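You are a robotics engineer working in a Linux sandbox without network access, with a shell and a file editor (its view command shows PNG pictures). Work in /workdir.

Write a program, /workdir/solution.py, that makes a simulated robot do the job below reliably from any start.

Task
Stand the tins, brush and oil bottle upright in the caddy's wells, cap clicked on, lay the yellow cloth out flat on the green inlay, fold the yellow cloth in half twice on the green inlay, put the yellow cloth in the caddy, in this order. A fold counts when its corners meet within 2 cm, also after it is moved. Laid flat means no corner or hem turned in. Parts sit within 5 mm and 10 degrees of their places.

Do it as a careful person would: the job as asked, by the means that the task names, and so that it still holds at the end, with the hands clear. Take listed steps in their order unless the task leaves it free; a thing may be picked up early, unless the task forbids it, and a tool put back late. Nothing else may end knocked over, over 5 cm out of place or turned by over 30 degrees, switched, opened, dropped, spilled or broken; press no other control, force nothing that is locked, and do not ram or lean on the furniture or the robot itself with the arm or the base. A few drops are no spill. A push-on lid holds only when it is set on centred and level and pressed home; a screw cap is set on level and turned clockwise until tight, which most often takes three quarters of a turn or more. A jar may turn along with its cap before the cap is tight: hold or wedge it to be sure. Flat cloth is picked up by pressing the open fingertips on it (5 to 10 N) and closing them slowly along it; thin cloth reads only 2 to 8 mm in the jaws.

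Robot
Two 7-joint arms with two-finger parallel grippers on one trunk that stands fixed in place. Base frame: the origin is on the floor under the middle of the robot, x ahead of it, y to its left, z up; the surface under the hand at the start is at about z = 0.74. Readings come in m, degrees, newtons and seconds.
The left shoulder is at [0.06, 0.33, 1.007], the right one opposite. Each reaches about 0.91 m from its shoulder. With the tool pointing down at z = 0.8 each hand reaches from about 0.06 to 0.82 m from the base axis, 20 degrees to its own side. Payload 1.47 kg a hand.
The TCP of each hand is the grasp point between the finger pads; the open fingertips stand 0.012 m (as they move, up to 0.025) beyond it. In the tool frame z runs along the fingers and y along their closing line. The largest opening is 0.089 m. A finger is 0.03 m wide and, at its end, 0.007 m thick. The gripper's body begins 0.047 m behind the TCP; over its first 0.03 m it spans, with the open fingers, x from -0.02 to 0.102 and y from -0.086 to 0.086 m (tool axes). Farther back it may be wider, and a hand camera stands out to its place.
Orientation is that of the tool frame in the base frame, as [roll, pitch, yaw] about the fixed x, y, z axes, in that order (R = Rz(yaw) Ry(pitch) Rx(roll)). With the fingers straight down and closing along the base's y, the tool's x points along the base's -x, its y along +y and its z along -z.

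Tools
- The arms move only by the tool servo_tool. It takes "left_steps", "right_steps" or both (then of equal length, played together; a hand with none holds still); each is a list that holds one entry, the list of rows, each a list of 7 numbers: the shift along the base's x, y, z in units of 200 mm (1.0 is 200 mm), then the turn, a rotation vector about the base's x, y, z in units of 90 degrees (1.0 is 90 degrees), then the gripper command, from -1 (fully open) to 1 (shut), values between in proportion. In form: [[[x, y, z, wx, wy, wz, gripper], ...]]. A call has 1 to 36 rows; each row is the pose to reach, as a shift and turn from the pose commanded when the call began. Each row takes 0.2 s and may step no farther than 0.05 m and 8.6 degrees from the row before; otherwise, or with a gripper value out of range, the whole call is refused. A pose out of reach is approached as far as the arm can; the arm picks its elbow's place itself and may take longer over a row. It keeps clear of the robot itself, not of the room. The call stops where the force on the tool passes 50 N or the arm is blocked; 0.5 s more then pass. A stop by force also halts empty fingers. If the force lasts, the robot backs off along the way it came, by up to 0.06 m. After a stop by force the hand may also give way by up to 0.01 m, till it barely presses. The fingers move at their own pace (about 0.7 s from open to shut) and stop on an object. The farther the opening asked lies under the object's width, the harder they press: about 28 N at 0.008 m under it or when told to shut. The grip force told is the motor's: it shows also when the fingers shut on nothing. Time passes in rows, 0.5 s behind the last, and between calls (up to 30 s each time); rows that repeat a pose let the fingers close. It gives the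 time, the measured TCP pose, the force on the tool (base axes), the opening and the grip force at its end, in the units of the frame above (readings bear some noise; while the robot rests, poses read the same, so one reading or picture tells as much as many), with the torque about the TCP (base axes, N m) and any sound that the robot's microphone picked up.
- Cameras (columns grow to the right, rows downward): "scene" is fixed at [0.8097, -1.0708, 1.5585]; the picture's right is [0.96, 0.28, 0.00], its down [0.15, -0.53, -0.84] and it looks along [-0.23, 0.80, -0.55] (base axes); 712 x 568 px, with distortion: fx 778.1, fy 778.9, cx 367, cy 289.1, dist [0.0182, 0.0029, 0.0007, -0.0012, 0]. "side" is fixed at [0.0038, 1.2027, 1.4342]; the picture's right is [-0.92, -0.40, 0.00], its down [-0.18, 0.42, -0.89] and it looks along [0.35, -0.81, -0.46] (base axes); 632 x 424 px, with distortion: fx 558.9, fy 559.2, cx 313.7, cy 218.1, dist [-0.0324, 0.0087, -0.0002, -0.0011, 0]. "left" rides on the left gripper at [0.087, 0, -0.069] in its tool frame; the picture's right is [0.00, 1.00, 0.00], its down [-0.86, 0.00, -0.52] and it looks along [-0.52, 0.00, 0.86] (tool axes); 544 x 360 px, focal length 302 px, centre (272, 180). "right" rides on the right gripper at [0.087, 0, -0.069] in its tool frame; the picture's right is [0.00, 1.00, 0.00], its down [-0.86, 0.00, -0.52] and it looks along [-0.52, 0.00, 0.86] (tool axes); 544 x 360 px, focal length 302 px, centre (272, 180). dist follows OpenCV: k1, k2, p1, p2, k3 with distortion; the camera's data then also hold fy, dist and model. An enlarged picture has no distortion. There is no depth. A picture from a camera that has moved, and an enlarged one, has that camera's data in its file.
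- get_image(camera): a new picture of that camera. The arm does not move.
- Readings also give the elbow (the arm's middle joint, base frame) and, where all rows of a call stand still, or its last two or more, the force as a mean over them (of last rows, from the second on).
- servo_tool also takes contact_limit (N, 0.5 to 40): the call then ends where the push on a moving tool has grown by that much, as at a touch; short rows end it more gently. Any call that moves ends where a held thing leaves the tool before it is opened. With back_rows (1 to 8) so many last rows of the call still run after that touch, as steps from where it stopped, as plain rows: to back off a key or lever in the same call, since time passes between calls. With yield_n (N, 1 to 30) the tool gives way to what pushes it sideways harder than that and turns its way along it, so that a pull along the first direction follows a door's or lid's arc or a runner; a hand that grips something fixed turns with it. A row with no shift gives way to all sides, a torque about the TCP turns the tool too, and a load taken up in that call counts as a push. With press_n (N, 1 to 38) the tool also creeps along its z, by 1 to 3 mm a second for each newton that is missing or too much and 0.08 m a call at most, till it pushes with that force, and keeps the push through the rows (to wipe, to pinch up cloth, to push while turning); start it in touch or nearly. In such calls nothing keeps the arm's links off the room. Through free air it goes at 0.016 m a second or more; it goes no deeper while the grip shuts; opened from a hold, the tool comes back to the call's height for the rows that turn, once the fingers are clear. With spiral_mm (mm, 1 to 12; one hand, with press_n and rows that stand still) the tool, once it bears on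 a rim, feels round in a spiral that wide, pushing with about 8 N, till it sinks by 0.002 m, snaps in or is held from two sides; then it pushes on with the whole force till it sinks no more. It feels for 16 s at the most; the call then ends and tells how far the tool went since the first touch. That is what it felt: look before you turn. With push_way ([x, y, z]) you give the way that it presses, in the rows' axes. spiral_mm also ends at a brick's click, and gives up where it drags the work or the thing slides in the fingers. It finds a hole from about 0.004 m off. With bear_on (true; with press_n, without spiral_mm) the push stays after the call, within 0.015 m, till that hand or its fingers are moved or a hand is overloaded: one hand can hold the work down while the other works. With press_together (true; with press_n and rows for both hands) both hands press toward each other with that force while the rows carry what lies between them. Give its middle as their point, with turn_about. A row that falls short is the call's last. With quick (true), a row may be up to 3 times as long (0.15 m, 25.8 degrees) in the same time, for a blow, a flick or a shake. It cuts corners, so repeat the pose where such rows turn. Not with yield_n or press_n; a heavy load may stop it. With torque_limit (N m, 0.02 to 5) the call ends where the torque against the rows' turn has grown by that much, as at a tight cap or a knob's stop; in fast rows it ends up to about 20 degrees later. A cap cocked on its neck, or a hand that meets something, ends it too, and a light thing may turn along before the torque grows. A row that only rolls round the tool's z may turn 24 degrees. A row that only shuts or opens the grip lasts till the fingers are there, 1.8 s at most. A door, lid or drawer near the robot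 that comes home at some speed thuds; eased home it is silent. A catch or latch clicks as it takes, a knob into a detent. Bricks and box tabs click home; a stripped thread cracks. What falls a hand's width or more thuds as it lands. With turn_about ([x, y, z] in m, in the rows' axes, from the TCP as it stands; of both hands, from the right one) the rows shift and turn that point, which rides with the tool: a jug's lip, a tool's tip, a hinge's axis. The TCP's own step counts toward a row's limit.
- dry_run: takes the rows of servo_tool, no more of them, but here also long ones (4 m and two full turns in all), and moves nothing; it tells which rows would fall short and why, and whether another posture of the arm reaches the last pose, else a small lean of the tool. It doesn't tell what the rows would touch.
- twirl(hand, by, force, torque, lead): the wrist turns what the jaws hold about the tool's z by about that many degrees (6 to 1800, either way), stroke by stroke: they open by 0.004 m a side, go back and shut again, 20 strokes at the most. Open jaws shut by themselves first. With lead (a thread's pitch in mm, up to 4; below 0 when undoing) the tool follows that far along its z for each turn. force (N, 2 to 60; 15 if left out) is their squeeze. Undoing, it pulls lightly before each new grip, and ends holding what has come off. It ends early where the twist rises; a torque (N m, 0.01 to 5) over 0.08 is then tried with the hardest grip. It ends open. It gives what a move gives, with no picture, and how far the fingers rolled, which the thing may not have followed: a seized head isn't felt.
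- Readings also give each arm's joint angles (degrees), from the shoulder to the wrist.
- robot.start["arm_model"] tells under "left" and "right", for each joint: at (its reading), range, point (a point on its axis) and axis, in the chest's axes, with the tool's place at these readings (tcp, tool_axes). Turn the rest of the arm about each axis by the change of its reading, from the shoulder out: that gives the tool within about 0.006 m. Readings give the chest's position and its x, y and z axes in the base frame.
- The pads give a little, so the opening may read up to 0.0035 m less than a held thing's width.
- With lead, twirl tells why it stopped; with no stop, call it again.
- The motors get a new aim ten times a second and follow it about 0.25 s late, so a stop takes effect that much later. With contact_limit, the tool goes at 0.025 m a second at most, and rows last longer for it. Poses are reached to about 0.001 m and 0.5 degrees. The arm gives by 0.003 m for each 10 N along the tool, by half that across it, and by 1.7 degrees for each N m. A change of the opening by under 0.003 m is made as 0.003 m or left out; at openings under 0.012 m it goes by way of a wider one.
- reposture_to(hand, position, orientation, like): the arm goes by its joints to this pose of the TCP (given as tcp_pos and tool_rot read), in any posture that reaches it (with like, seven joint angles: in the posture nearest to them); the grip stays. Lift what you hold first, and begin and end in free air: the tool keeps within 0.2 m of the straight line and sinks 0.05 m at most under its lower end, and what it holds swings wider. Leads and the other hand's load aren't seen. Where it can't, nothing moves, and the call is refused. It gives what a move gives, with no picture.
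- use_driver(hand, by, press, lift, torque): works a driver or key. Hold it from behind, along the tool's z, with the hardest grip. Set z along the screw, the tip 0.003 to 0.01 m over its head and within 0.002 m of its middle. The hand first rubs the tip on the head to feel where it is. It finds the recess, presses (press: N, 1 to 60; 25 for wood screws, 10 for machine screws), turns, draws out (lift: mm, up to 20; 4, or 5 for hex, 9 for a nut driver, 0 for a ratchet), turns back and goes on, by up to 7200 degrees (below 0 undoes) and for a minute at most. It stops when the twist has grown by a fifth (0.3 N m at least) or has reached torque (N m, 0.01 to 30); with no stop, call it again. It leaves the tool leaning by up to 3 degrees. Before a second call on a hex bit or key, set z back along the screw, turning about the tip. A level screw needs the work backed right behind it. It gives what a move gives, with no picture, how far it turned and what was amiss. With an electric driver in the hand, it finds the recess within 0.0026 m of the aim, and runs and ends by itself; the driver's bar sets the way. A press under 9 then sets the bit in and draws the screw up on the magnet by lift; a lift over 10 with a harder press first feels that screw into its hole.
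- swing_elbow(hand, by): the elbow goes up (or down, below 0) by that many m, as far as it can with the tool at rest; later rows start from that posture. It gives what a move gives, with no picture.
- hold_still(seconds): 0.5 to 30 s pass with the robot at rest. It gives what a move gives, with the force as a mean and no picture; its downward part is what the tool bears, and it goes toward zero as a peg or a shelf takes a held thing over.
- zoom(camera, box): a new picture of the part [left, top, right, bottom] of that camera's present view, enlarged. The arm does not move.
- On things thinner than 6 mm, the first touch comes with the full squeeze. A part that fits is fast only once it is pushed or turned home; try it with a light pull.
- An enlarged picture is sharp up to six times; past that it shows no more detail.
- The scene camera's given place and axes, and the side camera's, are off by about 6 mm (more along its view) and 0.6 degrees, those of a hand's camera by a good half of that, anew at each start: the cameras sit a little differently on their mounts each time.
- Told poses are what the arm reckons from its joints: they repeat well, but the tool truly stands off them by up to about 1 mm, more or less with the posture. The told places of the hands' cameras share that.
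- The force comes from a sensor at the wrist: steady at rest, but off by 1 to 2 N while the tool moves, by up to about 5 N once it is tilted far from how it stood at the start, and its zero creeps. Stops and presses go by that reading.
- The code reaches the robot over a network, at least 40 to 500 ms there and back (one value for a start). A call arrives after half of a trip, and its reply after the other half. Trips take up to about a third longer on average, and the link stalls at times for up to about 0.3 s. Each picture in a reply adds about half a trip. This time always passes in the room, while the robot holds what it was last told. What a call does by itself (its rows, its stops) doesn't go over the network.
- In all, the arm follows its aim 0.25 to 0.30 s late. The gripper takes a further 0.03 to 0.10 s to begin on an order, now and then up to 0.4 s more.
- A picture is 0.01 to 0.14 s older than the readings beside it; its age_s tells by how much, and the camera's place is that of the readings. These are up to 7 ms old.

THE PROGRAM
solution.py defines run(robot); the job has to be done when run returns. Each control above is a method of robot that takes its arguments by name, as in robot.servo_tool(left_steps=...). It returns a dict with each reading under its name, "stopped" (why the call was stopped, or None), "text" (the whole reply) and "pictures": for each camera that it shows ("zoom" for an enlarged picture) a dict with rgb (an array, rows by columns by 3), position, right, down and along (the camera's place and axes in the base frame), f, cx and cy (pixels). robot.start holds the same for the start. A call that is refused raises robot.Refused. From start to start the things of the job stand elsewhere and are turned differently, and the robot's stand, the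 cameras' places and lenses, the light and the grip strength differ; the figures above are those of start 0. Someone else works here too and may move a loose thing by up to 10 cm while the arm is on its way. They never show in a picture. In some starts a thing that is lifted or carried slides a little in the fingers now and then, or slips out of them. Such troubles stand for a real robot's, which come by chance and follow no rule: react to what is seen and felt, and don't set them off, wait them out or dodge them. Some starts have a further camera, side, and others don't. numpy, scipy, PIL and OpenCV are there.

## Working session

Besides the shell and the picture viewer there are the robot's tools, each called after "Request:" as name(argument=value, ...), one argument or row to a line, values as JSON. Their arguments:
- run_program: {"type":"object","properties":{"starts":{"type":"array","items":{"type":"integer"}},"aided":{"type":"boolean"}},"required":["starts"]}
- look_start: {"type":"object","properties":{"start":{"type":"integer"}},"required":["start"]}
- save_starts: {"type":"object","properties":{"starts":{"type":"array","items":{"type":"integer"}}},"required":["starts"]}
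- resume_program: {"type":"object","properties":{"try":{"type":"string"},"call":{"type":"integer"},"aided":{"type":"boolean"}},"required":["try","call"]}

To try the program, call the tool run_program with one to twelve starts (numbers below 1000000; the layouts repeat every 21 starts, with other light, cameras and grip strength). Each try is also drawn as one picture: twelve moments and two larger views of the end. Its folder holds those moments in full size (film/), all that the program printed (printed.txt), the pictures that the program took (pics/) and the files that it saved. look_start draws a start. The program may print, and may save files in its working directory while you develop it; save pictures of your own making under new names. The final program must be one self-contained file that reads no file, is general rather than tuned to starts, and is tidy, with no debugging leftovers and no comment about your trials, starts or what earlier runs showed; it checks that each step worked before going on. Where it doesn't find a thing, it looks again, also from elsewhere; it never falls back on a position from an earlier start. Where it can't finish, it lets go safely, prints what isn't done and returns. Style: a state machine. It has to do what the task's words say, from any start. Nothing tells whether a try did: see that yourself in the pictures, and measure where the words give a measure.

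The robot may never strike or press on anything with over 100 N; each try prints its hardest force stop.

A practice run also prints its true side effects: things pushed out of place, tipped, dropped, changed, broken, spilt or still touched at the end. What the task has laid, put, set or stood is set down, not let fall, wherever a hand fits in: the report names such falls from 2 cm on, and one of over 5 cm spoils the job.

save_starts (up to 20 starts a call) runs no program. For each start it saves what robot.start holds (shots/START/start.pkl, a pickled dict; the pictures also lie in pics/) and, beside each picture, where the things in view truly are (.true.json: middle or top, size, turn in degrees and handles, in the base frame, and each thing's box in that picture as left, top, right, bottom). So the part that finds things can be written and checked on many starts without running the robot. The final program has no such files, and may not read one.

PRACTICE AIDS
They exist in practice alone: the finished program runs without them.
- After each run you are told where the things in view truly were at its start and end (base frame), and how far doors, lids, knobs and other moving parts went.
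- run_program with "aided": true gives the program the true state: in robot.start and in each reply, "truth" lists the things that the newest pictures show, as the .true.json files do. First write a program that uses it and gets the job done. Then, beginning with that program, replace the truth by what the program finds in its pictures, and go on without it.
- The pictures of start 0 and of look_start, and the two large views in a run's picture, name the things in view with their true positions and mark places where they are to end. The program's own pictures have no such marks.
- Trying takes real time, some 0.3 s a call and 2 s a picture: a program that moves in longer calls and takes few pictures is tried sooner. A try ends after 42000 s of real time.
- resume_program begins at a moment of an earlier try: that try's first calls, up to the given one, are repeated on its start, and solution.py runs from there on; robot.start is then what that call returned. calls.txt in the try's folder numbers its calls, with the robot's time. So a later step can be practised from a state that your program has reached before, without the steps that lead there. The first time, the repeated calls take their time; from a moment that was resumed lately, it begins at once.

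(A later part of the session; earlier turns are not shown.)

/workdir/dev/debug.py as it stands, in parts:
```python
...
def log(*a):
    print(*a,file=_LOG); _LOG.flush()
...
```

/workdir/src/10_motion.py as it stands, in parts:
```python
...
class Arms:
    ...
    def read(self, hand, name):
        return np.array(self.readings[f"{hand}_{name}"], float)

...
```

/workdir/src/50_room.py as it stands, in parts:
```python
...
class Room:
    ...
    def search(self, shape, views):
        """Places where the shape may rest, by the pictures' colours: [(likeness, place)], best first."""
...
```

```bash
cd /workdir && cat > dev/mc.py <<'E'
import re,glob,sys,collections
for d in sorted(glob.glob('/workdir/runs/'+sys.argv[1]),key=lambda d:int(d.split('start')[-1])):
    L=open(d+'/log.txt').read().split('\n'); out=[]
    for i,l in enumerate(L):
        if l.strip().startswith('PINCH'):
            t=[float(re.search(r't=([\d.]+)',x).group(1)) for x in L[i-12:i] if x.startswith('#') and 't=None' not in x]
            g=re.findall(r' ([LR])\[[^w]*w([\d.]+) g([\d.]+)',L[i-1])
            out.append('/'.join(f"{h}{float(w)*1000:.0f}:{float(f):.0f}" for h,w,f in g)+f"({t[-3]-t[-4]:.0f}s)")
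    print(d.split('start')[-1],' '.join(out[:14]))
E
python dev/mc.py '048*'; grep -h -B2 "slipped out" runs/048_start{10,2}/log.txt | cut -c1-220
```

```text
0 L4:28(5s) L4:28(5s) L4:4(9s) L3:28(9s) L4:28/R6:24(8s) L2:28/R3:12(9s) L2:28/R10:28(5s) L2:28/R2:28(5s) L4:25/R4:9(9s) L3:8(8s) L3:28/R2:26(14s) L2:28/R3:28(6s) L6:17/R2:28(4s) L2:28/R2:28(8s)
1 L10:24/R11:27(4s) L4:29/R2:28(8s) L2:28/R2:28(8s) L2:28/R2:28(9s) L2:28/R2:28(9s) L2:29/R2:28(4s) L2:28/R4:4(9s) L2:28/R2:28(8s) L2:28/R2:27(9s) L8:16/R4:6(9s) L2:26(5s) L3:28/R8:22(8s) L3:3/R5:4(8s) L9:24/R10:24(4s)
2 L3:28(8s) L3:18(3s) L3:9(8s) L3:28(8s) L2:20(3s) L1:19(4s) L2:24(4s) L3:5/R4:28(8s) L4:28/R2:28(9s) L5:4/R2:28(9s) L4:29/R2:28(9s) L2:28/R2:28(8s) L4:28/R2:28(9s) L3:28/R2:28(10s)
3 L3:28(4s) L7:19(8s) L4:6(3s) L3:28(8s) L4:28/R4:28(9s) L5:28/R2:28(5s) L2:28/R2:28(8s) L2:28/R2:28(5s) L3:22/R4:28(9s) R10:26(3s)
5 L3:28(3s) L3:28(8s) L4:28(5s) L5:19(9s) L0:22(5s) L0:0(8s) L2:28(4s) L0:7(9s) L0:23(3s) L2:28(3s) L2:28(4s) L2:28(10s) L10:25/R2:28(9s) L2:28/R2:28(9s)
9 L4:28(3s) L5:4(9s) L4:28(5s) L4:27(9s) L2:15(8s) L2:28/R3:27(9s) L2:28/R2:28(9s) L2:28/R2:28(5s) L4:21/R4:26(9s) R2:28(3s)
10 L2:6(9s) L2:21(14s) L3:10/R8:17(4s) L2:22/R2:22(10s) L3:6/R2:19(9s) L2:22/R3:4(9s) L3:10/R3:20(9s) L2:22/R3:23(4s) L2:22/R2:22(10s) L4:6/R13:21(5s) L3:6(8s) L2:22(9s) L11:22/R3:8(9s) L2:21/R4:5(10s)
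11 L3:28(8s) L2:28(3s) L2:20(4s) L3:28/R2:28(9s) L2:28/R2:24(14s) L2:27/R2:28(3s) L4:20/R4:4(14s) R3:28(3s)
12 L3:9/R3:24(9s) L2:23/R3:22(4s) L2:24/R2:24(9s) L2:24/R2:25(3s) L5:24/R6:18(5s) R4:23(3s)
15 L2:28(4s) L4:4/R10:25(9s) L2:28/R2:28(12s) L10:24/R2:28(9s) L4:4/R2:28(9s) L2:8/R2:28(9s) L2:28/R2:28(4s) L5:5/R5:27(9s) R10:27(3s)
17 L2:28(3s) L0:23(22s) L1:27(4s) L2:28(4s) L2:28/R2:28(8s) L2:28/R2:28(9s) L2:28/R2:28(8s) L2:28/R2:28(10s) L6:4/R4:23(9s) L2:13(8s) L7:7/R2:28(9s) L2:28/R2:28(9s) L3:5/R8:27(4s) L1:28/R3:28(8s)
19 L2:19(4s) L2:28/R2:29(9s) L2:28/R2:28(5s) L2:28/R2:28(9s) L2:28/R3:4(3s) L2:28/R2:28(5s) L2:28/R2:28(3s) L3:28/R8:21(4s) R8:9(3s)
#73 servo_tool t=152.2 real8  n3 L[0.6914, 0.0198, 0.7891][-100, 1, 0] F[-0.1, -0.1, 0.0] w0.0017 g21.8
#74 servo_tool t=153.4 real5  n2 L[0.706, 0.0198, 0.7693][-100, 2, -2] F[-0.2, -0.5, 1.3] w0.0012 g22.2
TROUBLE the cloth has slipped out
--
#105 get_image t=None real2 {'camera': 'scene'}
#106 servo_tool t=205.4 real10  n2 L[0.8222, 0.0591, 0.785][-115, 26, -9] F[-0.5, -0.1, 0.0] w0.001 g18.5
TROUBLE the cloth has slipped out
--
#470 servo_tool t=928.4 real13  n11 L[0.3969, 0.0557, 0.964][49, 0, 0] F[-1.1, -0.2, -1.1] w0.0018 g28.0 | hardest press of base, trunk or arm so far: 63 N stops so far: 1
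#471 servo_tool t=932.1 real15  n14 L[0.7281, 0.0557, 0.7883][49, 4, -2] F[-1.0, -0.2, -0.8] w0.001 g28.0 | hardest press of base, trunk or arm so far: 63 N stops so far: 1
TROUBLE the cloth has slipped out
```

```bash
cd /workdir; ls; wc -l src/*.py dev/debug.py; ls runs | tail -5
```

```text
dev
pics
runs
shots
solution.py
src
start0
   334 src/10_motion.py
   209 src/20_camera.py
    76 src/30_edges.py
   158 src/40_shapes.py
   149 src/50_room.py
   115 src/55_scout.py
   113 src/60_grips.py
   248 src/65_stower.py
   183 src/70_cloth.py
   225 src/75_pincher.py
   282 src/80_folder.py
   185 src/90_job.py
    60 dev/debug.py
  2337 total
055_start9
056_start9
057_start9
058_start9
059_start9
```

```bash
cd /workdir; cat src/10_motion.py
```

```text
import collections
import contextlib
import functools
import itertools

import cv2
import numpy as np
from scipy import ndimage
from scipy.spatial.transform import Rotation

# ----------------------------------------------------------------------------
# Geometry of the robot
#
# A hand pose is the vector [x, y, z, face, lean_x, lean_y, opening]: the TCP,
# the azimuth of the camera's side of the hand, the lean of the fingers from
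# straight down (degrees, toward where they point) and the jaws' opening.
# ----------------------------------------------------------------------------

HANDS = ("left", "right")
SIDE = {"left": 1, "right": -1}
SHOULDER = {h: np.array([0.06, 0.33 * SIDE[h], 1.007]) for h in HANDS}
WIDE = 0.089
PAD = 0.0147
REACH = 0.632
UP = np.array([0.0, 0.0, 1.0])
CAMERA_MOUNT = np.array([0.087, 0.0, -0.069])


class Trouble(Exception):
    """A step did not work out; the state machine decides what comes next."""


def norm(v):
    return float(np.linalg.norm(v))


def unit(v):
    v = np.asarray(v, float)
    return v / (np.linalg.norm(v) + 1e-12)


def heading(degrees):
    return np.array([np.cos(np.radians(degrees)), np.sin(np.radians(degrees))])


def azimuth(v):
    return float(np.degrees(np.arctan2(v[1], v[0])))


def wrap(degrees, period=360.0):
    return (degrees + period / 2) % period - period / 2


def across(v):
    return np.array([-v[1], v[0]])


def at(xy, z):
    return np.array([xy[0], xy[1], z], float)


def pose(p, face=0.0, lean=(0.0, 0.0), opening=WIDE):
    """A hand pose. A single number as lean tips the fingers toward the camera's side."""
    if np.isscalar(lean):
        lean = lean * heading(face)
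    return np.array([p[0], p[1], p[2], face, lean[0], lean[1], opening], float)


def moved(q, by=(0.0, 0.0, 0.0), z=None, opening=None):
    q = np.array(q, float)
    q[:3] += by
    if z is not None:
        q[2] = z
    if opening is not None:
        q[6] = opening
    return q


def lean_matrix(lean):
    return Rotation.from_rotvec([lean[1], -lean[0], 0.0], degrees=True).as_matrix()


def axes(q):
    """The tool's axes (columns) in the base frame."""
    c, s = heading(q[3])
    return lean_matrix(q[4:6]) @ np.array([[c, s, 0.0], [s, -c, 0.0], [0.0, 0.0, -1.0]])


def face_and_lean(frame, near):
    z = frame[:, 2]
    lean = unit(z[:2]) * np.degrees(np.arccos(np.clip(-z[2], -1, 1)))
    face = azimuth(lean_matrix(lean).T @ frame[:, 0])
    return near + wrap(face - near), lean


def outward(hand, p):
    return azimuth(np.asarray(p)[:2] - SHOULDER[hand][:2])


def wrist(hand, q):
    z = axes(q)[:, 2]
    flange = q[:3] - 0.247 * z
    d = at(heading(outward(hand, flange)), -0.15)
    return flange - 0.076 * unit(d - (d @ z) * z)


def in_reach(hand, q):
    return (norm(wrist(hand, q) - SHOULDER[hand]) < REACH
            and abs(q[3] - outward(hand, q)) < 160)


def drawn_in(hand, q):
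    """The pose, brought toward the shoulder as far as is needed to reach it."""
    excess = norm(wrist(hand, q) - SHOULDER[hand]) - REACH + 0.01
    return moved(q, at(-max(excess, 0) * heading(outward(hand, q)), 0))


def tip_length(opening):
    """How far the fingertips stand beyond the TCP."""
    return 0.025 - 0.0131 * ((opening - 0.017) / 0.072) ** 2


def tip_of(q):
    return q[:3] + tip_length(q[6]) * axes(q)[:, 2]


def by_tip(hand, tip, face, lean=(0.0, 0.0)):
    """The pose that has the shut fingertips at a point, leaned on away from the shoulder until it is in reach."""
    q = pose(tip, face, lean, 0.0)
    while True:
        q[:3] = tip - tip_length(0.0) * axes(q)[:, 2]
        if norm(wrist(hand, q) - SHOULDER[hand]) < REACH - 0.004 or norm(q[4:6]) > 80:
            return q
        q[4:6] += heading(outward(hand, tip))


@functools.lru_cache(maxsize=256)
def hand_model(opening):
    """Spheres (x, y, z, radius in the tool's axes) that trace the fingers and cover the rest of the hand."""
    half, tip = opening / 2, tip_length(opening)
    parts = []
    for s in (-1, 1):
        for back, thick in ((0, 0.007), (0.011, 0.01), (0.023, 0.013), (0.036, 0.016)):
            parts += [(x, s * (half + y), tip - back, 0) for x in (-PAD, -PAD / 2, 0, PAD / 2, PAD) for y in (0, thick)]
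        parts += [(0, s * (half + 0.016), tip - 0.05, 0.016), (0, s * (half + 0.026), -0.062, 0.019),
                  (0, s * 0.022, -0.077, 0.03), (0, s * 0.015, -0.115, 0.04)]
    parts += [(0, 0, -z, 0.048) for z in (0.16, 0.2, 0.24, 0.28)]
    parts += [(*CAMERA_MOUNT, 0.02), (0.06, 0, -0.1, 0.014), (-0.053, 0, -0.112, 0.03)]
    return np.array(parts)


def hand_spheres(q):
    model = hand_model(round(q[6], 3))
    return q[:3] + model[:, :3] @ axes(q).T, model[:, 3]


def lowest(q):
    centres, radii = hand_spheres(q)
    return (centres[:, 2] - radii).min()


def strain(hand, q):
    """How awkward a pose is for the arm; infinite if it is out of reach."""
    if not in_reach(hand, q):
        return np.inf
    span = norm(wrist(hand, q) - SHOULDER[hand])
    back = -q[4:6] @ heading(outward(hand, q))
    return (max(0, span - 0.57) * 15 + max(0, 0.33 - span) * 15 + max(0, back) / 25
            + max(0, abs(q[3] - outward(hand, q)) - 120) / 40)


def pose_of(hand, p, frame, opening):
    face, lean = face_and_lean(frame, outward(hand, p))
    return pose(p, face, lean, opening)


def wrist_spheres(hand, q):
    """The wrist, with the motor that stands out to one side of it or the other."""
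    w = wrist(hand, q)
    side = unit(np.cross(axes(q)[:, 2], at(heading(outward(hand, w)), -0.15)))
    return w + np.outer((-0.11, 0.0, 0.11), side), np.array([0.045, 0.055, 0.045])


def arm_spheres(hand, q):
    """The hand and the forearm, with the elbow taken to be up."""
    centres, radii = hand_spheres(q)
    w = wrist(hand, q)
    span = min(norm(w - SHOULDER[hand]), 0.645)
    along = unit(w - SHOULDER[hand])
    a = (span ** 2 + 0.298 ** 2 - 0.351 ** 2) / (2 * span)
    elbow = SHOULDER[hand] + a * along + np.sqrt(max(0.298 ** 2 - a ** 2, 0)) * unit(UP - along[2] * along)
    forearm = np.linspace(w, elbow, 8)
    return np.vstack([centres, forearm]), np.concatenate([radii, np.full(8, 0.055)])


def gap_between(a, b):
    distance = np.linalg.norm(a[0][:, None] - b[0][None], axis=2)
    return float((distance - a[1][:, None] - b[1][None]).min())


def arms_gap(left, right):
    return gap_between(arm_spheres("left", left), arm_spheres("right", right))


def by_hand(stations):
    """A list of {hand: pose} as {hand: [poses]}."""
    return {h: [poses[h] for poses in stations] for h in stations[0]}


class Arms:
    """Moves the hands along straight pieces between poses and keeps the last readings."""

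    def __init__(self, robot):
        self.robot = robot
        self.readings = robot.start
        self.snaps = 0
        self.opening = {h: 0.0 if robot.start[h + "_finger_force"] > 4 else robot.start[h + "_width"]
                        for h in HANDS}

    def call(self, name, **arguments):
        try:
            reply = getattr(self.robot, name)(**arguments)
        except self.robot.Refused as refusal:
            raise Trouble(f"{name} was refused: {refusal}") from None
        if "left_tcp_pos" in reply:
            self.readings = reply
            self.snaps += any("heard" in line and "snap" in line for line in reply["text"].splitlines())
        return reply

    def read(self, hand, name):
        return np.array(self.readings[f"{hand}_{name}"], float)

    def width(self, hand):
        return float(self.read(hand, "width"))

    def force(self, hand):
        return self.read(hand, "wrist_force")

    def frame(self, hand):
        return Rotation.from_euler("xyz", self.read(hand, "tool_rot"), degrees=True).as_matrix()

    def pose(self, hand):
        p = self.read(hand, "tcp_pos")
        roll = self.read(hand, "joint angles")[6]
        near = azimuth(p - self.read(hand, "elbow")) + SIDE[hand] * roll
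        face, lean = face_and_lean(self.frame(hand), near)
        return pose(p, face, lean, self.opening[hand])

    def rows(self, ways, step, turn):
        """Cuts the ways of one or both hands into rows that they play together."""
        last = {h: self.pose(h) for h in ways}
        rows = {h: [] for h in ways}
        for goals in zip(*ways.values()):
            count = 1
            for h, q in zip(ways, goals):
                d = q - last[h]
                count = max(count, int(np.ceil(norm(d[:3]) / step)),
                            int(np.ceil((abs(d[3]) + norm(d[4:6])) / turn)))
            for h, q in zip(ways, goals):
                rows[h] += [last[h] + (q - last[h]) * k / count for k in range(1, count + 1)]
                last[h] = q
        return rows

    def steps(self, hand, rows):
        """The rows in the servo's units; each turn is told the way round that follows on from the last."""
        p, frame = self.read(hand, "tcp_pos"), self.frame(hand)
        steps, last = [], np.zeros(3)
        for q in rows:
            turn = Rotation.from_matrix(axes(q) @ frame.T).as_rotvec(degrees=True)
            last = min(turn, turn - 360 * unit(turn), key=lambda t: norm(t - last))
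            steps.append([float(v) for v in (*(q[:3] - p) / 0.2, *last / 90, np.clip(1 - 2 * q[6] / WIDE, -1, 1))])
        return [steps]

    def move(self, ways, step=0.045, turn=7.0, **options):
        """Plays ways ({hand: [poses]}); returns why it was stopped, or None."""
        rows = self.rows(ways, step, turn)
        total, done = len(next(iter(rows.values()))), 0
        while done < total:
            count = min(36, total - done)
            for h in rows:
                start = self.pose(h)
                swing = [abs(q[3] - start[3]) + norm(q[4:6] - start[4:6]) for q in rows[h][done:done + count]]
                count = min([count] + [max(k, 1) for k, s in enumerate(swing) if s > 125])
            part = {h: rows[h][done:done + count] for h in rows}
            reply = self.call("servo_tool", **{h + "_steps": self.steps(h, part[h]) for h in part}, **options)
            for h in part:
                self.opening[h] = part[h][-1][6]
            done += count
            if reply["stopped"]:
                return reply["stopped"]
            if done < total and any(norm(self.read(h, "tcp_pos") - part[h][-1][:3]) > 0.004 for h in part):
                if any(norm(self.read(h, "tcp_pos") - part[h][-1][:3]) > 0.03 for h in part):
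                    return "fell short"
                rows, done = self.rows({h: rows[h][done:] for h in rows}, step * 1.02, turn * 1.02), 0
                total = len(next(iter(rows.values())))
        return None

    def go(self, ways, slack=0.012, **options):
        """A move through free air that has to arrive."""
        stopped = self.move(ways, **options)
        for h, way in ways.items():
            q = self.pose(h)
            if norm(q[:3] - way[-1][:3]) > slack or norm(q[3:6] - way[-1][3:6]) > 8:
                raise Trouble(f"the {h} hand did not arrive ({stopped or 'out of reach'})")

    def can_follow(self, ways):
        """Whether the robot's own check finds all of the ways in reach."""
        for coarse in (1, 1.5, 2, 3):
            rows = self.rows(ways, 0.1 * coarse, 25 * coarse)
            if all(len(part) <= 36 for part in rows.values()):
                break
        steps = {h + "_steps": self.steps(h, part[:36]) for h, part in rows.items()}
        return "every row is in reach" in self.call("dry_run", **steps)["text"]

    def shift(self, hand, by=(0.0, 0.0, 0.0), opening=None, **options):
        return self.move({hand: [moved(self.pose(hand), by, opening=opening)]}, **options)

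    def reposture(self, hand, by=(0.0, 0.0, 0.0)):
        """Goes to a plain posture with the elbow up, and shifts the hand on the way."""
        joints = self.read(hand, "joint angles")
        log('   UNWIND', hand, joints)  #DBG
        with contextlib.suppress(Trouble):
            self.call("reposture_to", hand=hand, position=(self.read(hand, "tcp_pos") + by).tolist(),
                      orientation=self.read(hand, "tool_rot").tolist(), like=[0.0, -15.0, 0.0, 115.0, 0.0, *joints[5:].tolist()])
        log('   UNWOUND', hand, self.read(hand, "joint angles"))  #DBG

    def is_wound_up(self, hand):
        return np.abs(self.read(hand, "joint angles")[[0, 2]]).max() > 135

    def unlock(self, hand):
        """Bends an elbow that has been stretched past straight, which no straight move can do."""
        if self.read(hand, "joint angles")[3] < 25:
            self.shift(hand, 0.06 * UP, step=0.01)
            self.reposture(hand, at(-0.07 * heading(outward(hand, self.pose(hand))), 0.05))
```

```bash
cd /workdir; cat src/70_cloth.py src/75_pincher.py
```

```text
# ----------------------------------------------------------------------------
# Seeing the inlay and the cloth
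# ----------------------------------------------------------------------------

LONG, SHORT = 0.412, 0.297
FARTHEST = 0.858
Corner = collections.namedtuple("Corner", "tip sides sharp")


def farthest(hand, y):
    """The greatest x at which a hand can work on the table, along the line y."""
    return SHOULDER[hand][0] + np.sqrt(FARTHEST ** 2 - (y - SHOULDER[hand][1]) ** 2)


def cloth_coloured(rgb):
    r, g, b, _ = shares(rgb)
    return (r - b > 0.22) & (r > g) & (r - g < 0.25)


class Inlay:
    """The green inlay: its corner nearest to the robot's right, and the lane on it that is free of other things."""

    def __init__(self, near, right, left, others):
        self.near, self.right, self.left, self.others = near, right, left, others

    @classmethod
    def find(cls, view, table):
        plan = Plan((0.15, -0.5), (1.1, 0.7), 0.002)
        points = plan.points(table)
        seen = view.sees(points)
        green, yellow = (view.sample(view.colours[name], points) > 0.5 for name in ("green", "yellow"))
        found = pieces(opened(closed(green, 3), 4), 15000)
        if not found:
            return None
        edges = []
        for mask, valid in ((found[0], seen & ~yellow), (found[0].T, (seen & ~yellow).T)):
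            first, lines = mask.argmax(0), np.arange(mask.shape[1])
            bordered = (first > 5) & valid[first - 5, lines]
            if bordered.sum() < 40:
                return None
            edges.append(np.percentile(first[bordered], 15) - 1.5)
        near, right = plan.place(edges)
        ahead, aside = points[..., 0] - near, points[..., 1] - right
        lane = (ahead > 0.01) & (ahead < 0.5) & (aside > SHORT) & (aside < 0.6)
        others = points[opened(lane & seen & ~found[0] & ~closed(yellow, 3), 6)]
        return cls(near, right, others[:, 1].min(initial=right + 0.6), others[::150] + 0.02 * UP)

    def middle(self, span):
        """The y along which a cloth of this width is laid: well onto the inlay, as far as the right arm reaches."""
        handy = np.sqrt((FARTHEST - 0.015) ** 2 - (self.near + LONG - SHOULDER["right"][0]) ** 2) + SHOULDER["right"][1]
        return min(np.clip(handy, self.right + 0.02, self.right + 0.05) + span / 2, (self.right + self.left) / 2)

    def overhang(self, points):
        """How far points lie beyond the lane's near, right and left border."""
        return np.array([self.near - points[:, 0].min(), self.right - points[:, 1].min(), points[:, 1].max() - self.left])

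    def clearance(self, centres, radii):
        return gap_between((centres, radii), (self.others, np.full(len(self.others), 0.02))) if len(self.others) else 1.0


class Sheet:
    """The cloth as it is seen from above: its outline on the table, and the corners of that outline."""

    def __init__(self, plan, picture, mask, whole):
        self.plan, self.picture, self.mask, self.whole = plan, picture, mask, whole
        self.area = mask.sum() * plan.cell ** 2
        self.middle = plan.place(np.argwhere(mask).mean(0))
        border = ndimage.gaussian_filter1d(plan.place(outline(mask)), 1.5, axis=0, mode="wrap")
        run = np.concatenate([[0], np.cumsum(np.linalg.norm(np.roll(border, -1, 0) - border, axis=1))])
        marks = np.arange(0, run[-1], 0.001)
        self.border = np.stack([np.interp(marks, run[:-1], c, period=run[-1]) for c in border.T], 1)

    @classmethod
    def find(cls, views, plan, level):
        """The largest yellow patch; each picture fills in what those before it do not show."""
        picture, seen = np.zeros((*plan.shape, 3), np.uint8), np.zeros(plan.shape, bool)
        for view in views:
            laid, valid = plan.lay(view, level)
            picture[valid & ~seen] = np.clip(laid * (view.grey.mean() / view.grey), 0, 255)[valid & ~seen]
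            seen |= valid
        found = pieces(opened(cloth_coloured(picture) & seen, 1), 0.006 / plan.cell ** 2)
        if not found:
            return None
        mask = ndimage.binary_fill_holes(found[0])
        return cls(plan, picture, mask, not (mask & ~ndimage.binary_erosion(seen, iterations=5)).any())

    def corners(self):
        """The outline's outward bends; `sharp` (0 to 1) tells how much each is like one of the cloth's own."""
        border, found = self.border, []
        back, on = np.roll(border, 18, 0) - border, np.roll(border, -18, 0) - border
        cosine = (back * on).sum(1) / np.linalg.norm(back, axis=1) / np.linalg.norm(on, axis=1)
        outer = self.plan.value(self.mask, border + (back + on) / 3) > 0.5
        peaks = (cosine == ndimage.maximum_filter1d(cosine, 25, mode="wrap")) & (cosine > -0.88) & outer
        for k in np.flatnonzero(peaks):
            runs = [border[(k + s * np.arange(5, 27)) % len(border)] for s in (-1, 1)]
            sides = np.array([unit(run[11:].mean(0) - run[:11].mean(0)) for run in runs])
            normals = np.array([across(side) for side in sides])
            feet = np.array([run.mean(0) for run in runs])
            tip = np.linalg.lstsq(normals, (normals * feet).sum(1), rcond=None)[0]
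            angle = np.degrees(np.arccos(np.clip(sides[0] @ sides[1], -1, 1)))
            blunt = np.linalg.norm(border - tip, axis=1).min()
            sharp = ramp(angle, 120, 100) * ramp(angle, 20, 70) * ramp(blunt, 0.009, 0.004)
            found.append(Corner(tip if blunt < 0.004 else border[k], sides, float(sharp)))
        return found

    def box(self):
        """The corners of the smallest rectangle round the outline: near right, near left, far left, far right."""
        points = cv2.boxPoints(cv2.minAreaRect((1000 * self.border).astype(np.float32))) / 1000
        return np.array(sorted(points, key=lambda p: (225 + 45 - azimuth(p - points.mean(0))) % 360), float)

    def quad(self):
        """Like the box, but with each side laid along the outline."""
        sides = []
        for a, b in zip(self.box, np.roll(self.box, -1, 0)):
            share = (self.border - a) @ (b - a) / norm(b - a) ** 2
            depth = np.abs((self.border - a) @ across(unit(b - a)))
            points = self.border[(np.abs(share - 0.5) < 0.43) & (depth < 0.045)]
            if len(points) < 500 * norm(b - a):
                return self.box
            fit = cv2.fitLine((1000 * points).astype(np.float32), cv2.DIST_HUBER, 1.5, 0.01, 0.001).ravel()
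            sides.append((*across(fit[:2]), across(fit[:2]) @ fit[2:] / 1000))
        return np.array([np.linalg.solve(pair[:, :2], pair[:, 2]) for pair in np.stack([np.roll(sides, 1, 0), sides], 1)])

    def point(self, ahead, aside):
        """A point by its shares of the way from the near side to the far one, and from the right to the left."""
        return np.array([(1 - ahead) * (1 - aside), (1 - ahead) * aside, ahead * aside, ahead * (1 - aside)]) @ self.quad

    def length(self, aside=0.5):
        return norm(self.point(1, aside) - self.point(0, aside))

    def width(self, ahead=0.5):
        return norm(self.point(ahead, 1) - self.point(ahead, 0))

    def off_outline(self, xy):
        return float(np.linalg.norm(self.border - xy, axis=1).min())

    @property
    def nearly_open(self):
        return self.area > max(0.76 * LONG * SHORT, 0.93 * self.length() * self.width())

    def shortfalls(self):
        """How much is missing of the whole cloth at the places (ahead, aside) of its far end, sides and corners."""
        length, width = (LONG, SHORT) if self.length() > self.width() else (SHORT, LONG)
        missing = {(1, aside): length - self.length(aside) for aside in (0.2, 0.8)}
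        missing.update({(ahead, aside): width - self.width(ahead) for ahead in (0.3, 0.7) for aside in (0, 1)})
        missing.update({place: self.off_outline(self.point(*place)) - 0.002 for place in itertools.product((0, 1), (0, 1))})
        return missing

    @property
    def flat(self):
        return self.area > 0.97 * LONG * SHORT and max(self.shortfalls().values()) < 0.0105

    @property
    def skew(self):
        """How far the far side stands to the left of the near one."""
        return (self.point(1, 0.5) - self.point(0, 0.5)) @ unit(self.point(0.5, 1) - self.point(0.5, 0))

    @property
    def doubled(self):
        """Whether it lies folded in even layers, which a pinch at its border would take together."""
        size = sorted((self.length(), self.width()))
        halves = np.array([(LONG / 2, SHORT), (SHORT / 2, LONG), (SHORT / 2, LONG / 2)])
        return self.area > 0.88 * np.prod(size) and np.abs(halves - size).max(1).min() < 0.025

    @property
    def spine(self):
        """The middle of the twice folded cloth's long side that lies ahead or to the right, and the way from it inward."""
        ends = [(0.5, 0), (0.5, 1)] if self.length() > self.width() else [(1, 0.5), (0, 0.5)]
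        return self.point(*ends[0]), unit(self.point(*ends[1]) - self.point(*ends[0]))

    def misfit(self, folds):
        """How far apart the corners are after one or two folds, by how much larger than due the cloth looks."""
        lengths, widths = ([side(share) for share in (0.1, 0.9)] for side in (self.length, self.width))
        if folds == 2 and lengths < widths:
            lengths, widths = widths, lengths
        length, width = LONG / 2 + 0.003, SHORT if folds == 1 else SHORT / 2 + 0.003
        along, aside = np.abs(np.subtract(lengths, length)).max(), np.abs(np.subtract(widths, width)).max()
        return np.hypot(2 * along, folds * aside) + (self.area < 0.93 * length * width)


# ----------------------------------------------------------------------------
# Looking at the cloth, pinching it and letting it go
# ----------------------------------------------------------------------------

# Where the cloth is pinched, the azimuth along which the jaws had best close, and from how wide.
Pinch = collections.namedtuple("Pinch", "point way opening")
DOWN = [0, 0, -1]


def pinching(pinch, level, face, lean):
    """The pose whose fingertips rest on both sides of the pinch's point."""
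    q = pose((0, 0, 0), face, lean, pinch.opening)
    heel = -PAD * np.clip(lean / 8, -1, 1)
    q[:3] = at(pinch.point, level) - axes(q) @ [heel, 0, tip_length(pinch.opening)]
    q[:2] -= 0.008 * np.clip(lean / 15, -1, 1) * heading(face)
    return q


def resting(hand, q, level, by=(0.0, 0.0), opening=0.0):
    """The pose with its tips shifted, and its lowest point at a level."""
    q = moved(by_tip(hand, at(tip_of(q)[:2] + by, level + 0.003), q[3], q[4:6]), opening=opening)
    return moved(q, UP * (level - lowest(q)))


class Hold:
    """The poses in which both hands have the cloth, to be carried about as one."""

    def __init__(self, poses, table):
        self.poses, self.table = poses, table
        left, right = (tip_of(poses[h])[:2] for h in HANDS)
        self.middle, self.span, self.line = (left + right) / 2, norm(left - right), 90 + wrap(azimuth(left - right) - 90)

    def at(self, xy, height, line=90.0, back=0.0):
        """The poses with their middle over xy, the left hand at the azimuth `line` from the right one,
        and the fingers leaned back toward the cloth that they draw."""
        turn = line - self.line
        spin, half = turning(np.radians(turn) * UP)[:2, :2], heading(line) * self.span / 2
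        return {h: by_tip(h, at(xy + SIDE[h] * half, self.table + height), q[3] + turn, spin @ q[4:6] + back * heading(line + 90))
                for h, q in self.poses.items()}

    def straighten(self, xy, height):
        """Takes as much lean out of the hands as they can do without, side by side over xy."""
        leaning = self.poses
        for share in np.linspace(0, 1, 5):
            self.poses = {h: pose(q, q[3], share * q[4:6], q[6]) for h, q in leaning.items()}
            if arms_gap(*self.at(xy, height).values()) > 0.03:
                break

    def lifting(self, xy, height):
        """The stations that lift the cloth and turn it on the way to xy, till the hands stand abreast."""
        first = min(height, 0.15)
        return [self.at(self.middle + share * (xy - self.middle), first + share * (height - first),
                        self.line + share * (90 - self.line)) for share in np.linspace(0, 1, 6)]


class Pincher:
    def __init__(self, scout):
        self.scout, self.arms, self.eyes, self.room = scout, scout.arms, scout.eyes, scout.room
        self.inlay = None

    def overview(self, xy):
        view = self.scout.view_of("left", at(xy, self.room.table), 0.48, (0, -8, -16, -24), (0,))
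        if view is None:
            raise Trouble("the left hand cannot look at the inlay")
        return view

    def find_inlay(self):
        for x, y in ((-0.09, 0.3), (-0.15, 0.2), (0.0, 0.35)):
            self.inlay = Inlay.find(self.overview(self.room.caddy.top[:2] + (x, y)), self.room.table)
            if self.inlay:
                log('   inlay', self.inlay.near, self.inlay.right, self.inlay.left, len(self.inlay.others), self.room.caddy.top, self.room.caddy.yaw, self.eyes.correction['left'].tolist())  #DBG
                return
        raise Trouble("the inlay was not found")

    def look(self):
        """The cloth as it lies now, from as many places as it takes to see all of it."""
        inlay, level = self.inlay, self.room.table + 0.002
        plan = Plan((inlay.near - 0.1, inlay.right - 0.3), (inlay.near + 0.62, inlay.right + 0.6), 0.001)
        spots = np.array([(0.17, 0.18), (0.05, 0.18), (0.3, 0.18), (0.2, -0.02), (0.2, 0.38)]) + (inlay.near, inlay.right)
        self.scout.travel({"left": viewing(at(spots[0], level), 0.48), "right": Scout.PARKED["right"]})
        views = []
        for spot in spots:
            views.append(self.overview(spot))
            sheet = Sheet.find(views, plan, level)
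            if sheet and sheet.whole:
                break
        if sheet is None:
            raise Trouble("the cloth was not found")
        if len(views) == 1:
            low, high = sheet.border.min(0) - 0.015, sheet.border.max(0) + 0.015
            views.insert(0, self.eyes.zoom("left", views[0], np.array([at(low, level), at(high, level)])))
            sheet = Sheet.find(views, plan, level) or sheet
        logsheet(self, sheet, views)  #DBG
        return sheet

    def trails(self):
        """Whether the scene camera shows cloth at the table's edge."""
        inlay, view = self.inlay, self.eyes.look("scene")
        strip = Plan((inlay.near - 0.05, inlay.right - 0.02), (inlay.near + 0.005, inlay.left + 0.02), 0.004)
        return cloth_coloured(strip.lay(view, self.room.table)[0] * (view.grey.mean() / view.grey)).sum() > 12

    def wrists_clear(self, poses):
        return all(norm(q[4:6]) < 50 and self.room.clearance(*wrist_spheres(h, q)) > 0.01 for h, q in poses.items())

    def stances(self, hand, pinch, turn=0.0, offs=(0,)):
        """Poses for a pinch with their costs, cheapest first; the hand has to be free to turn on by `turn`."""
        found, out, caddy = [], outward(hand, pinch.point), self.room.caddy
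        level = caddy.tray()[2] if caddy.over_tray(at(pinch.point, 0)) else self.room.table
        for off, side in itertools.product(offs, (90, -90)):
            face = out + wrap(pinch.way + off + side - out)
            for lean in range(-24, 49, 6):
                q = pinching(pinch, level, face, lean)
                if abs(face - out) < 160 and abs(face + turn - out) < 155 and in_reach(hand, q) and self.wrists_clear({hand: q}):
                    centres, radii = hand_spheres(moved(q, 0.004 * UP))
                    if min(self.room.clearance(centres, radii), self.inlay.clearance(centres, radii)) > 0.0035:
                        found.append((abs(off) / 25 + abs(lean) / 30 + (lean / 40) ** 2 + abs(face + turn / 2 - out) / 300, q))
        return sorted(found, key=lambda f: f[0])[:30]

    def holds_for(self, pinches, xy, height, offs=(0,)):
        """The handiest holds at two pinches, {hand: pinch}, that can be lifted to over xy: [(cost, hold)]."""
        turn = wrap(90 - azimuth(pinches["left"].point - pinches["right"].point))
        options = [[(cost, q, arm_spheres(h, q)) for cost, q in self.stances(h, pinches[h], turn, offs)] for h in HANDS]
        found = []
        for (a, left, first), (b, right, second) in sorted(itertools.product(*options), key=lambda o: o[0][0] + o[1][0])[:150]:
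            hold = Hold({"left": left, "right": right}, self.room.table)
            gap = gap_between(first, second)
            if gap > 0.015 and all(abs(left[3] - h.poses["left"][3]) + abs(right[3] - h.poses["right"][3]) > 40 for _, h in found):
                gap = min([gap] + [arms_gap(*poses.values()) for poses in hold.lifting(xy, height)])
                found += [(a + b + 20 * max(0, 0.04 - gap), hold)] * (gap > 0.01)
            if len(found) == 3:
                break
        return found

    def approach(self, poses, onward=()):
        """Brings the hands to just over poses, each from its own side, if the arms can go there and onward."""
        over = {h: moved(q, 0.03 * UP) for h, q in poses.items()}
        aside = {h: drawn_in(h, moved(q, (-0.04, 0.1 * SIDE[h], 0.1))) for h, q in over.items()}
        for via in (None, aside):
            way = self.scout.way_to(over, via=via)
            apart = len(poses) == 1 or all(arms_gap(station["left"], station["right"]) > 0.012 for station in way)
            if apart and self.arms.can_follow(by_hand(way + [poses, *onward])):
                self.arms.go(by_hand(way))
                return True
        return False

    def load(self, hand):
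        """The force on a hand, and the torque about its fingertips."""
        q, force = self.arms.pose(hand), self.arms.force(hand)
        return np.array([force, self.arms.read(hand, "ft_torque") - np.cross(tip_of(q) - q[:3], force)])

    def press(self, poses, force):
        """Comes down from just over poses and presses on the cloth, rocking each hand until both of its
        fingertips bear alike. Returns the reading that stands for the force."""
        arms = self.arms
        arms.go({h: [moved(q, 0.013 * UP)] for h, q in poses.items()}, step=0.012)
        idle = {h: self.load(h) for h in poses}
        reading = float(np.clip(force + np.mean([load[0, 2] for load in idle.values()]), 2, 30))
        rock = {h: np.zeros(7) for h in poses}
        arms.move({h: [moved(q, 0.005 * UP)] for h, q in poses.items()})
        for _ in range(7):
            arms.move({h: [arms.pose(h) + rock[h]] * 4 for h in poses}, press_n=reading, push_way=DOWN)
            even = True
            for h, q in poses.items():
                push, torque = self.load(h) - idle[h]
                line, lever = unit(axes(q)[:2, 1]), q[6] / 2 + 0.0035
                uneven = across(torque) @ line / (force * lever)
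                rock[h][4:6] = line * np.clip(uneven, -1, 1) * 0.9
                even &= push[2] > 0.6 * force and (abs(uneven) < 0.15 or q[6] == 0)
                log('   press', h, round(push[2], 1), round(uneven, 2), arms.pose(h)[4:6].round(2))  #DBG
            if even:
                break
        return reading

    def holds(self, hand):
        return 0.0012 < self.arms.width(hand) < 0.02 and self.arms.opening[hand] < 0.001

    def pinch(self, poses, force, drift=np.zeros(3), lift=0.025):
        """Presses the open fingertips on the cloth, shuts them slowly and lifts it a little."""
        arms = self.arms
        reading = self.press(poses, force)
        arms.move({h: [moved(arms.pose(h), share * drift, opening=q[6] * (1 - share)) for share in (*np.linspace(0, 1, 9), 1, 1)]
                   for h, q in poses.items()}, press_n=reading, push_way=DOWN)
        arms.move({h: [arms.pose(h)] * 3 for h in poses}, press_n=3, push_way=DOWN)
        arms.go({h: [moved(arms.pose(h), share * lift * UP) for share in (0.4, 1)] for h in poses})
        log('   PINCH', force, [arms.width(h) for h in poses], [q[3:].round(3).tolist() for q in poses.values()])  #DBG
        return all(self.holds(h) for h in poses)

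    def carry(self, stations, **options):
        self.arms.go(by_hand(stations), **options)
        if not all(self.holds(h) for h in stations[0]):
            raise Trouble("the cloth has slipped out")

    def lowered(self, poses, height):
        return {h: resting(h, q, self.room.table + height) for h, q in poses.items()}

    def let_go(self, hands, level, stroke=(0.0, 0.0)):
        """Opens the jaws, strokes the pinched bit down with their tips at a level, and lifts them."""
        arms, ways = self.arms, {}
        for h in hands:
            q = arms.pose(h)
            way = [resting(h, q, level, share * np.array(stroke), 0.02) for share in (0.33, 0.67, 1)]
            ways[h] = way + [moved(way[-1], 0.05 * UP)]
        arms.move({h: [moved(arms.pose(h), opening=0.014)] for h in hands})
        arms.move(ways)

    def set_down(self, hands=HANDS):
        """Lowers what the hands hold onto the inlay, where they are, and lets go."""
        self.arms.move(by_hand([self.lowered({h: self.arms.pose(h) for h in hands}, 0.012)]), step=0.02, contact_limit=8)
        self.let_go(hands, min(lowest(self.arms.pose(h)) for h in hands))

    def bring_back(self):
        """Draws cloth that one hand or both still hold over the inlay and sets it down there."""
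        arms, inlay = self.arms, self.inlay
        hands = [h for h in HANDS if self.holds(h)]
        if hands:
            if len(hands) == 1:
                self.scout.park(*(h for h in HANDS if h not in hands))
            middle = np.mean([tip_of(arms.pose(h)) for h in hands], axis=0)
            spot = np.array([inlay.near + 0.28, inlay.middle(SHORT), self.room.table + 0.09])
            lift = UP * max(0, spot[2] - middle[2])
            arms.move({h: [by_tip(h, tip_of(arms.pose(h)) + by, arms.pose(h)[3], arms.pose(h)[4:6]) for by in (lift, spot - middle)]
                       for h in hands}, step=0.03)
            self.set_down(hands)
```

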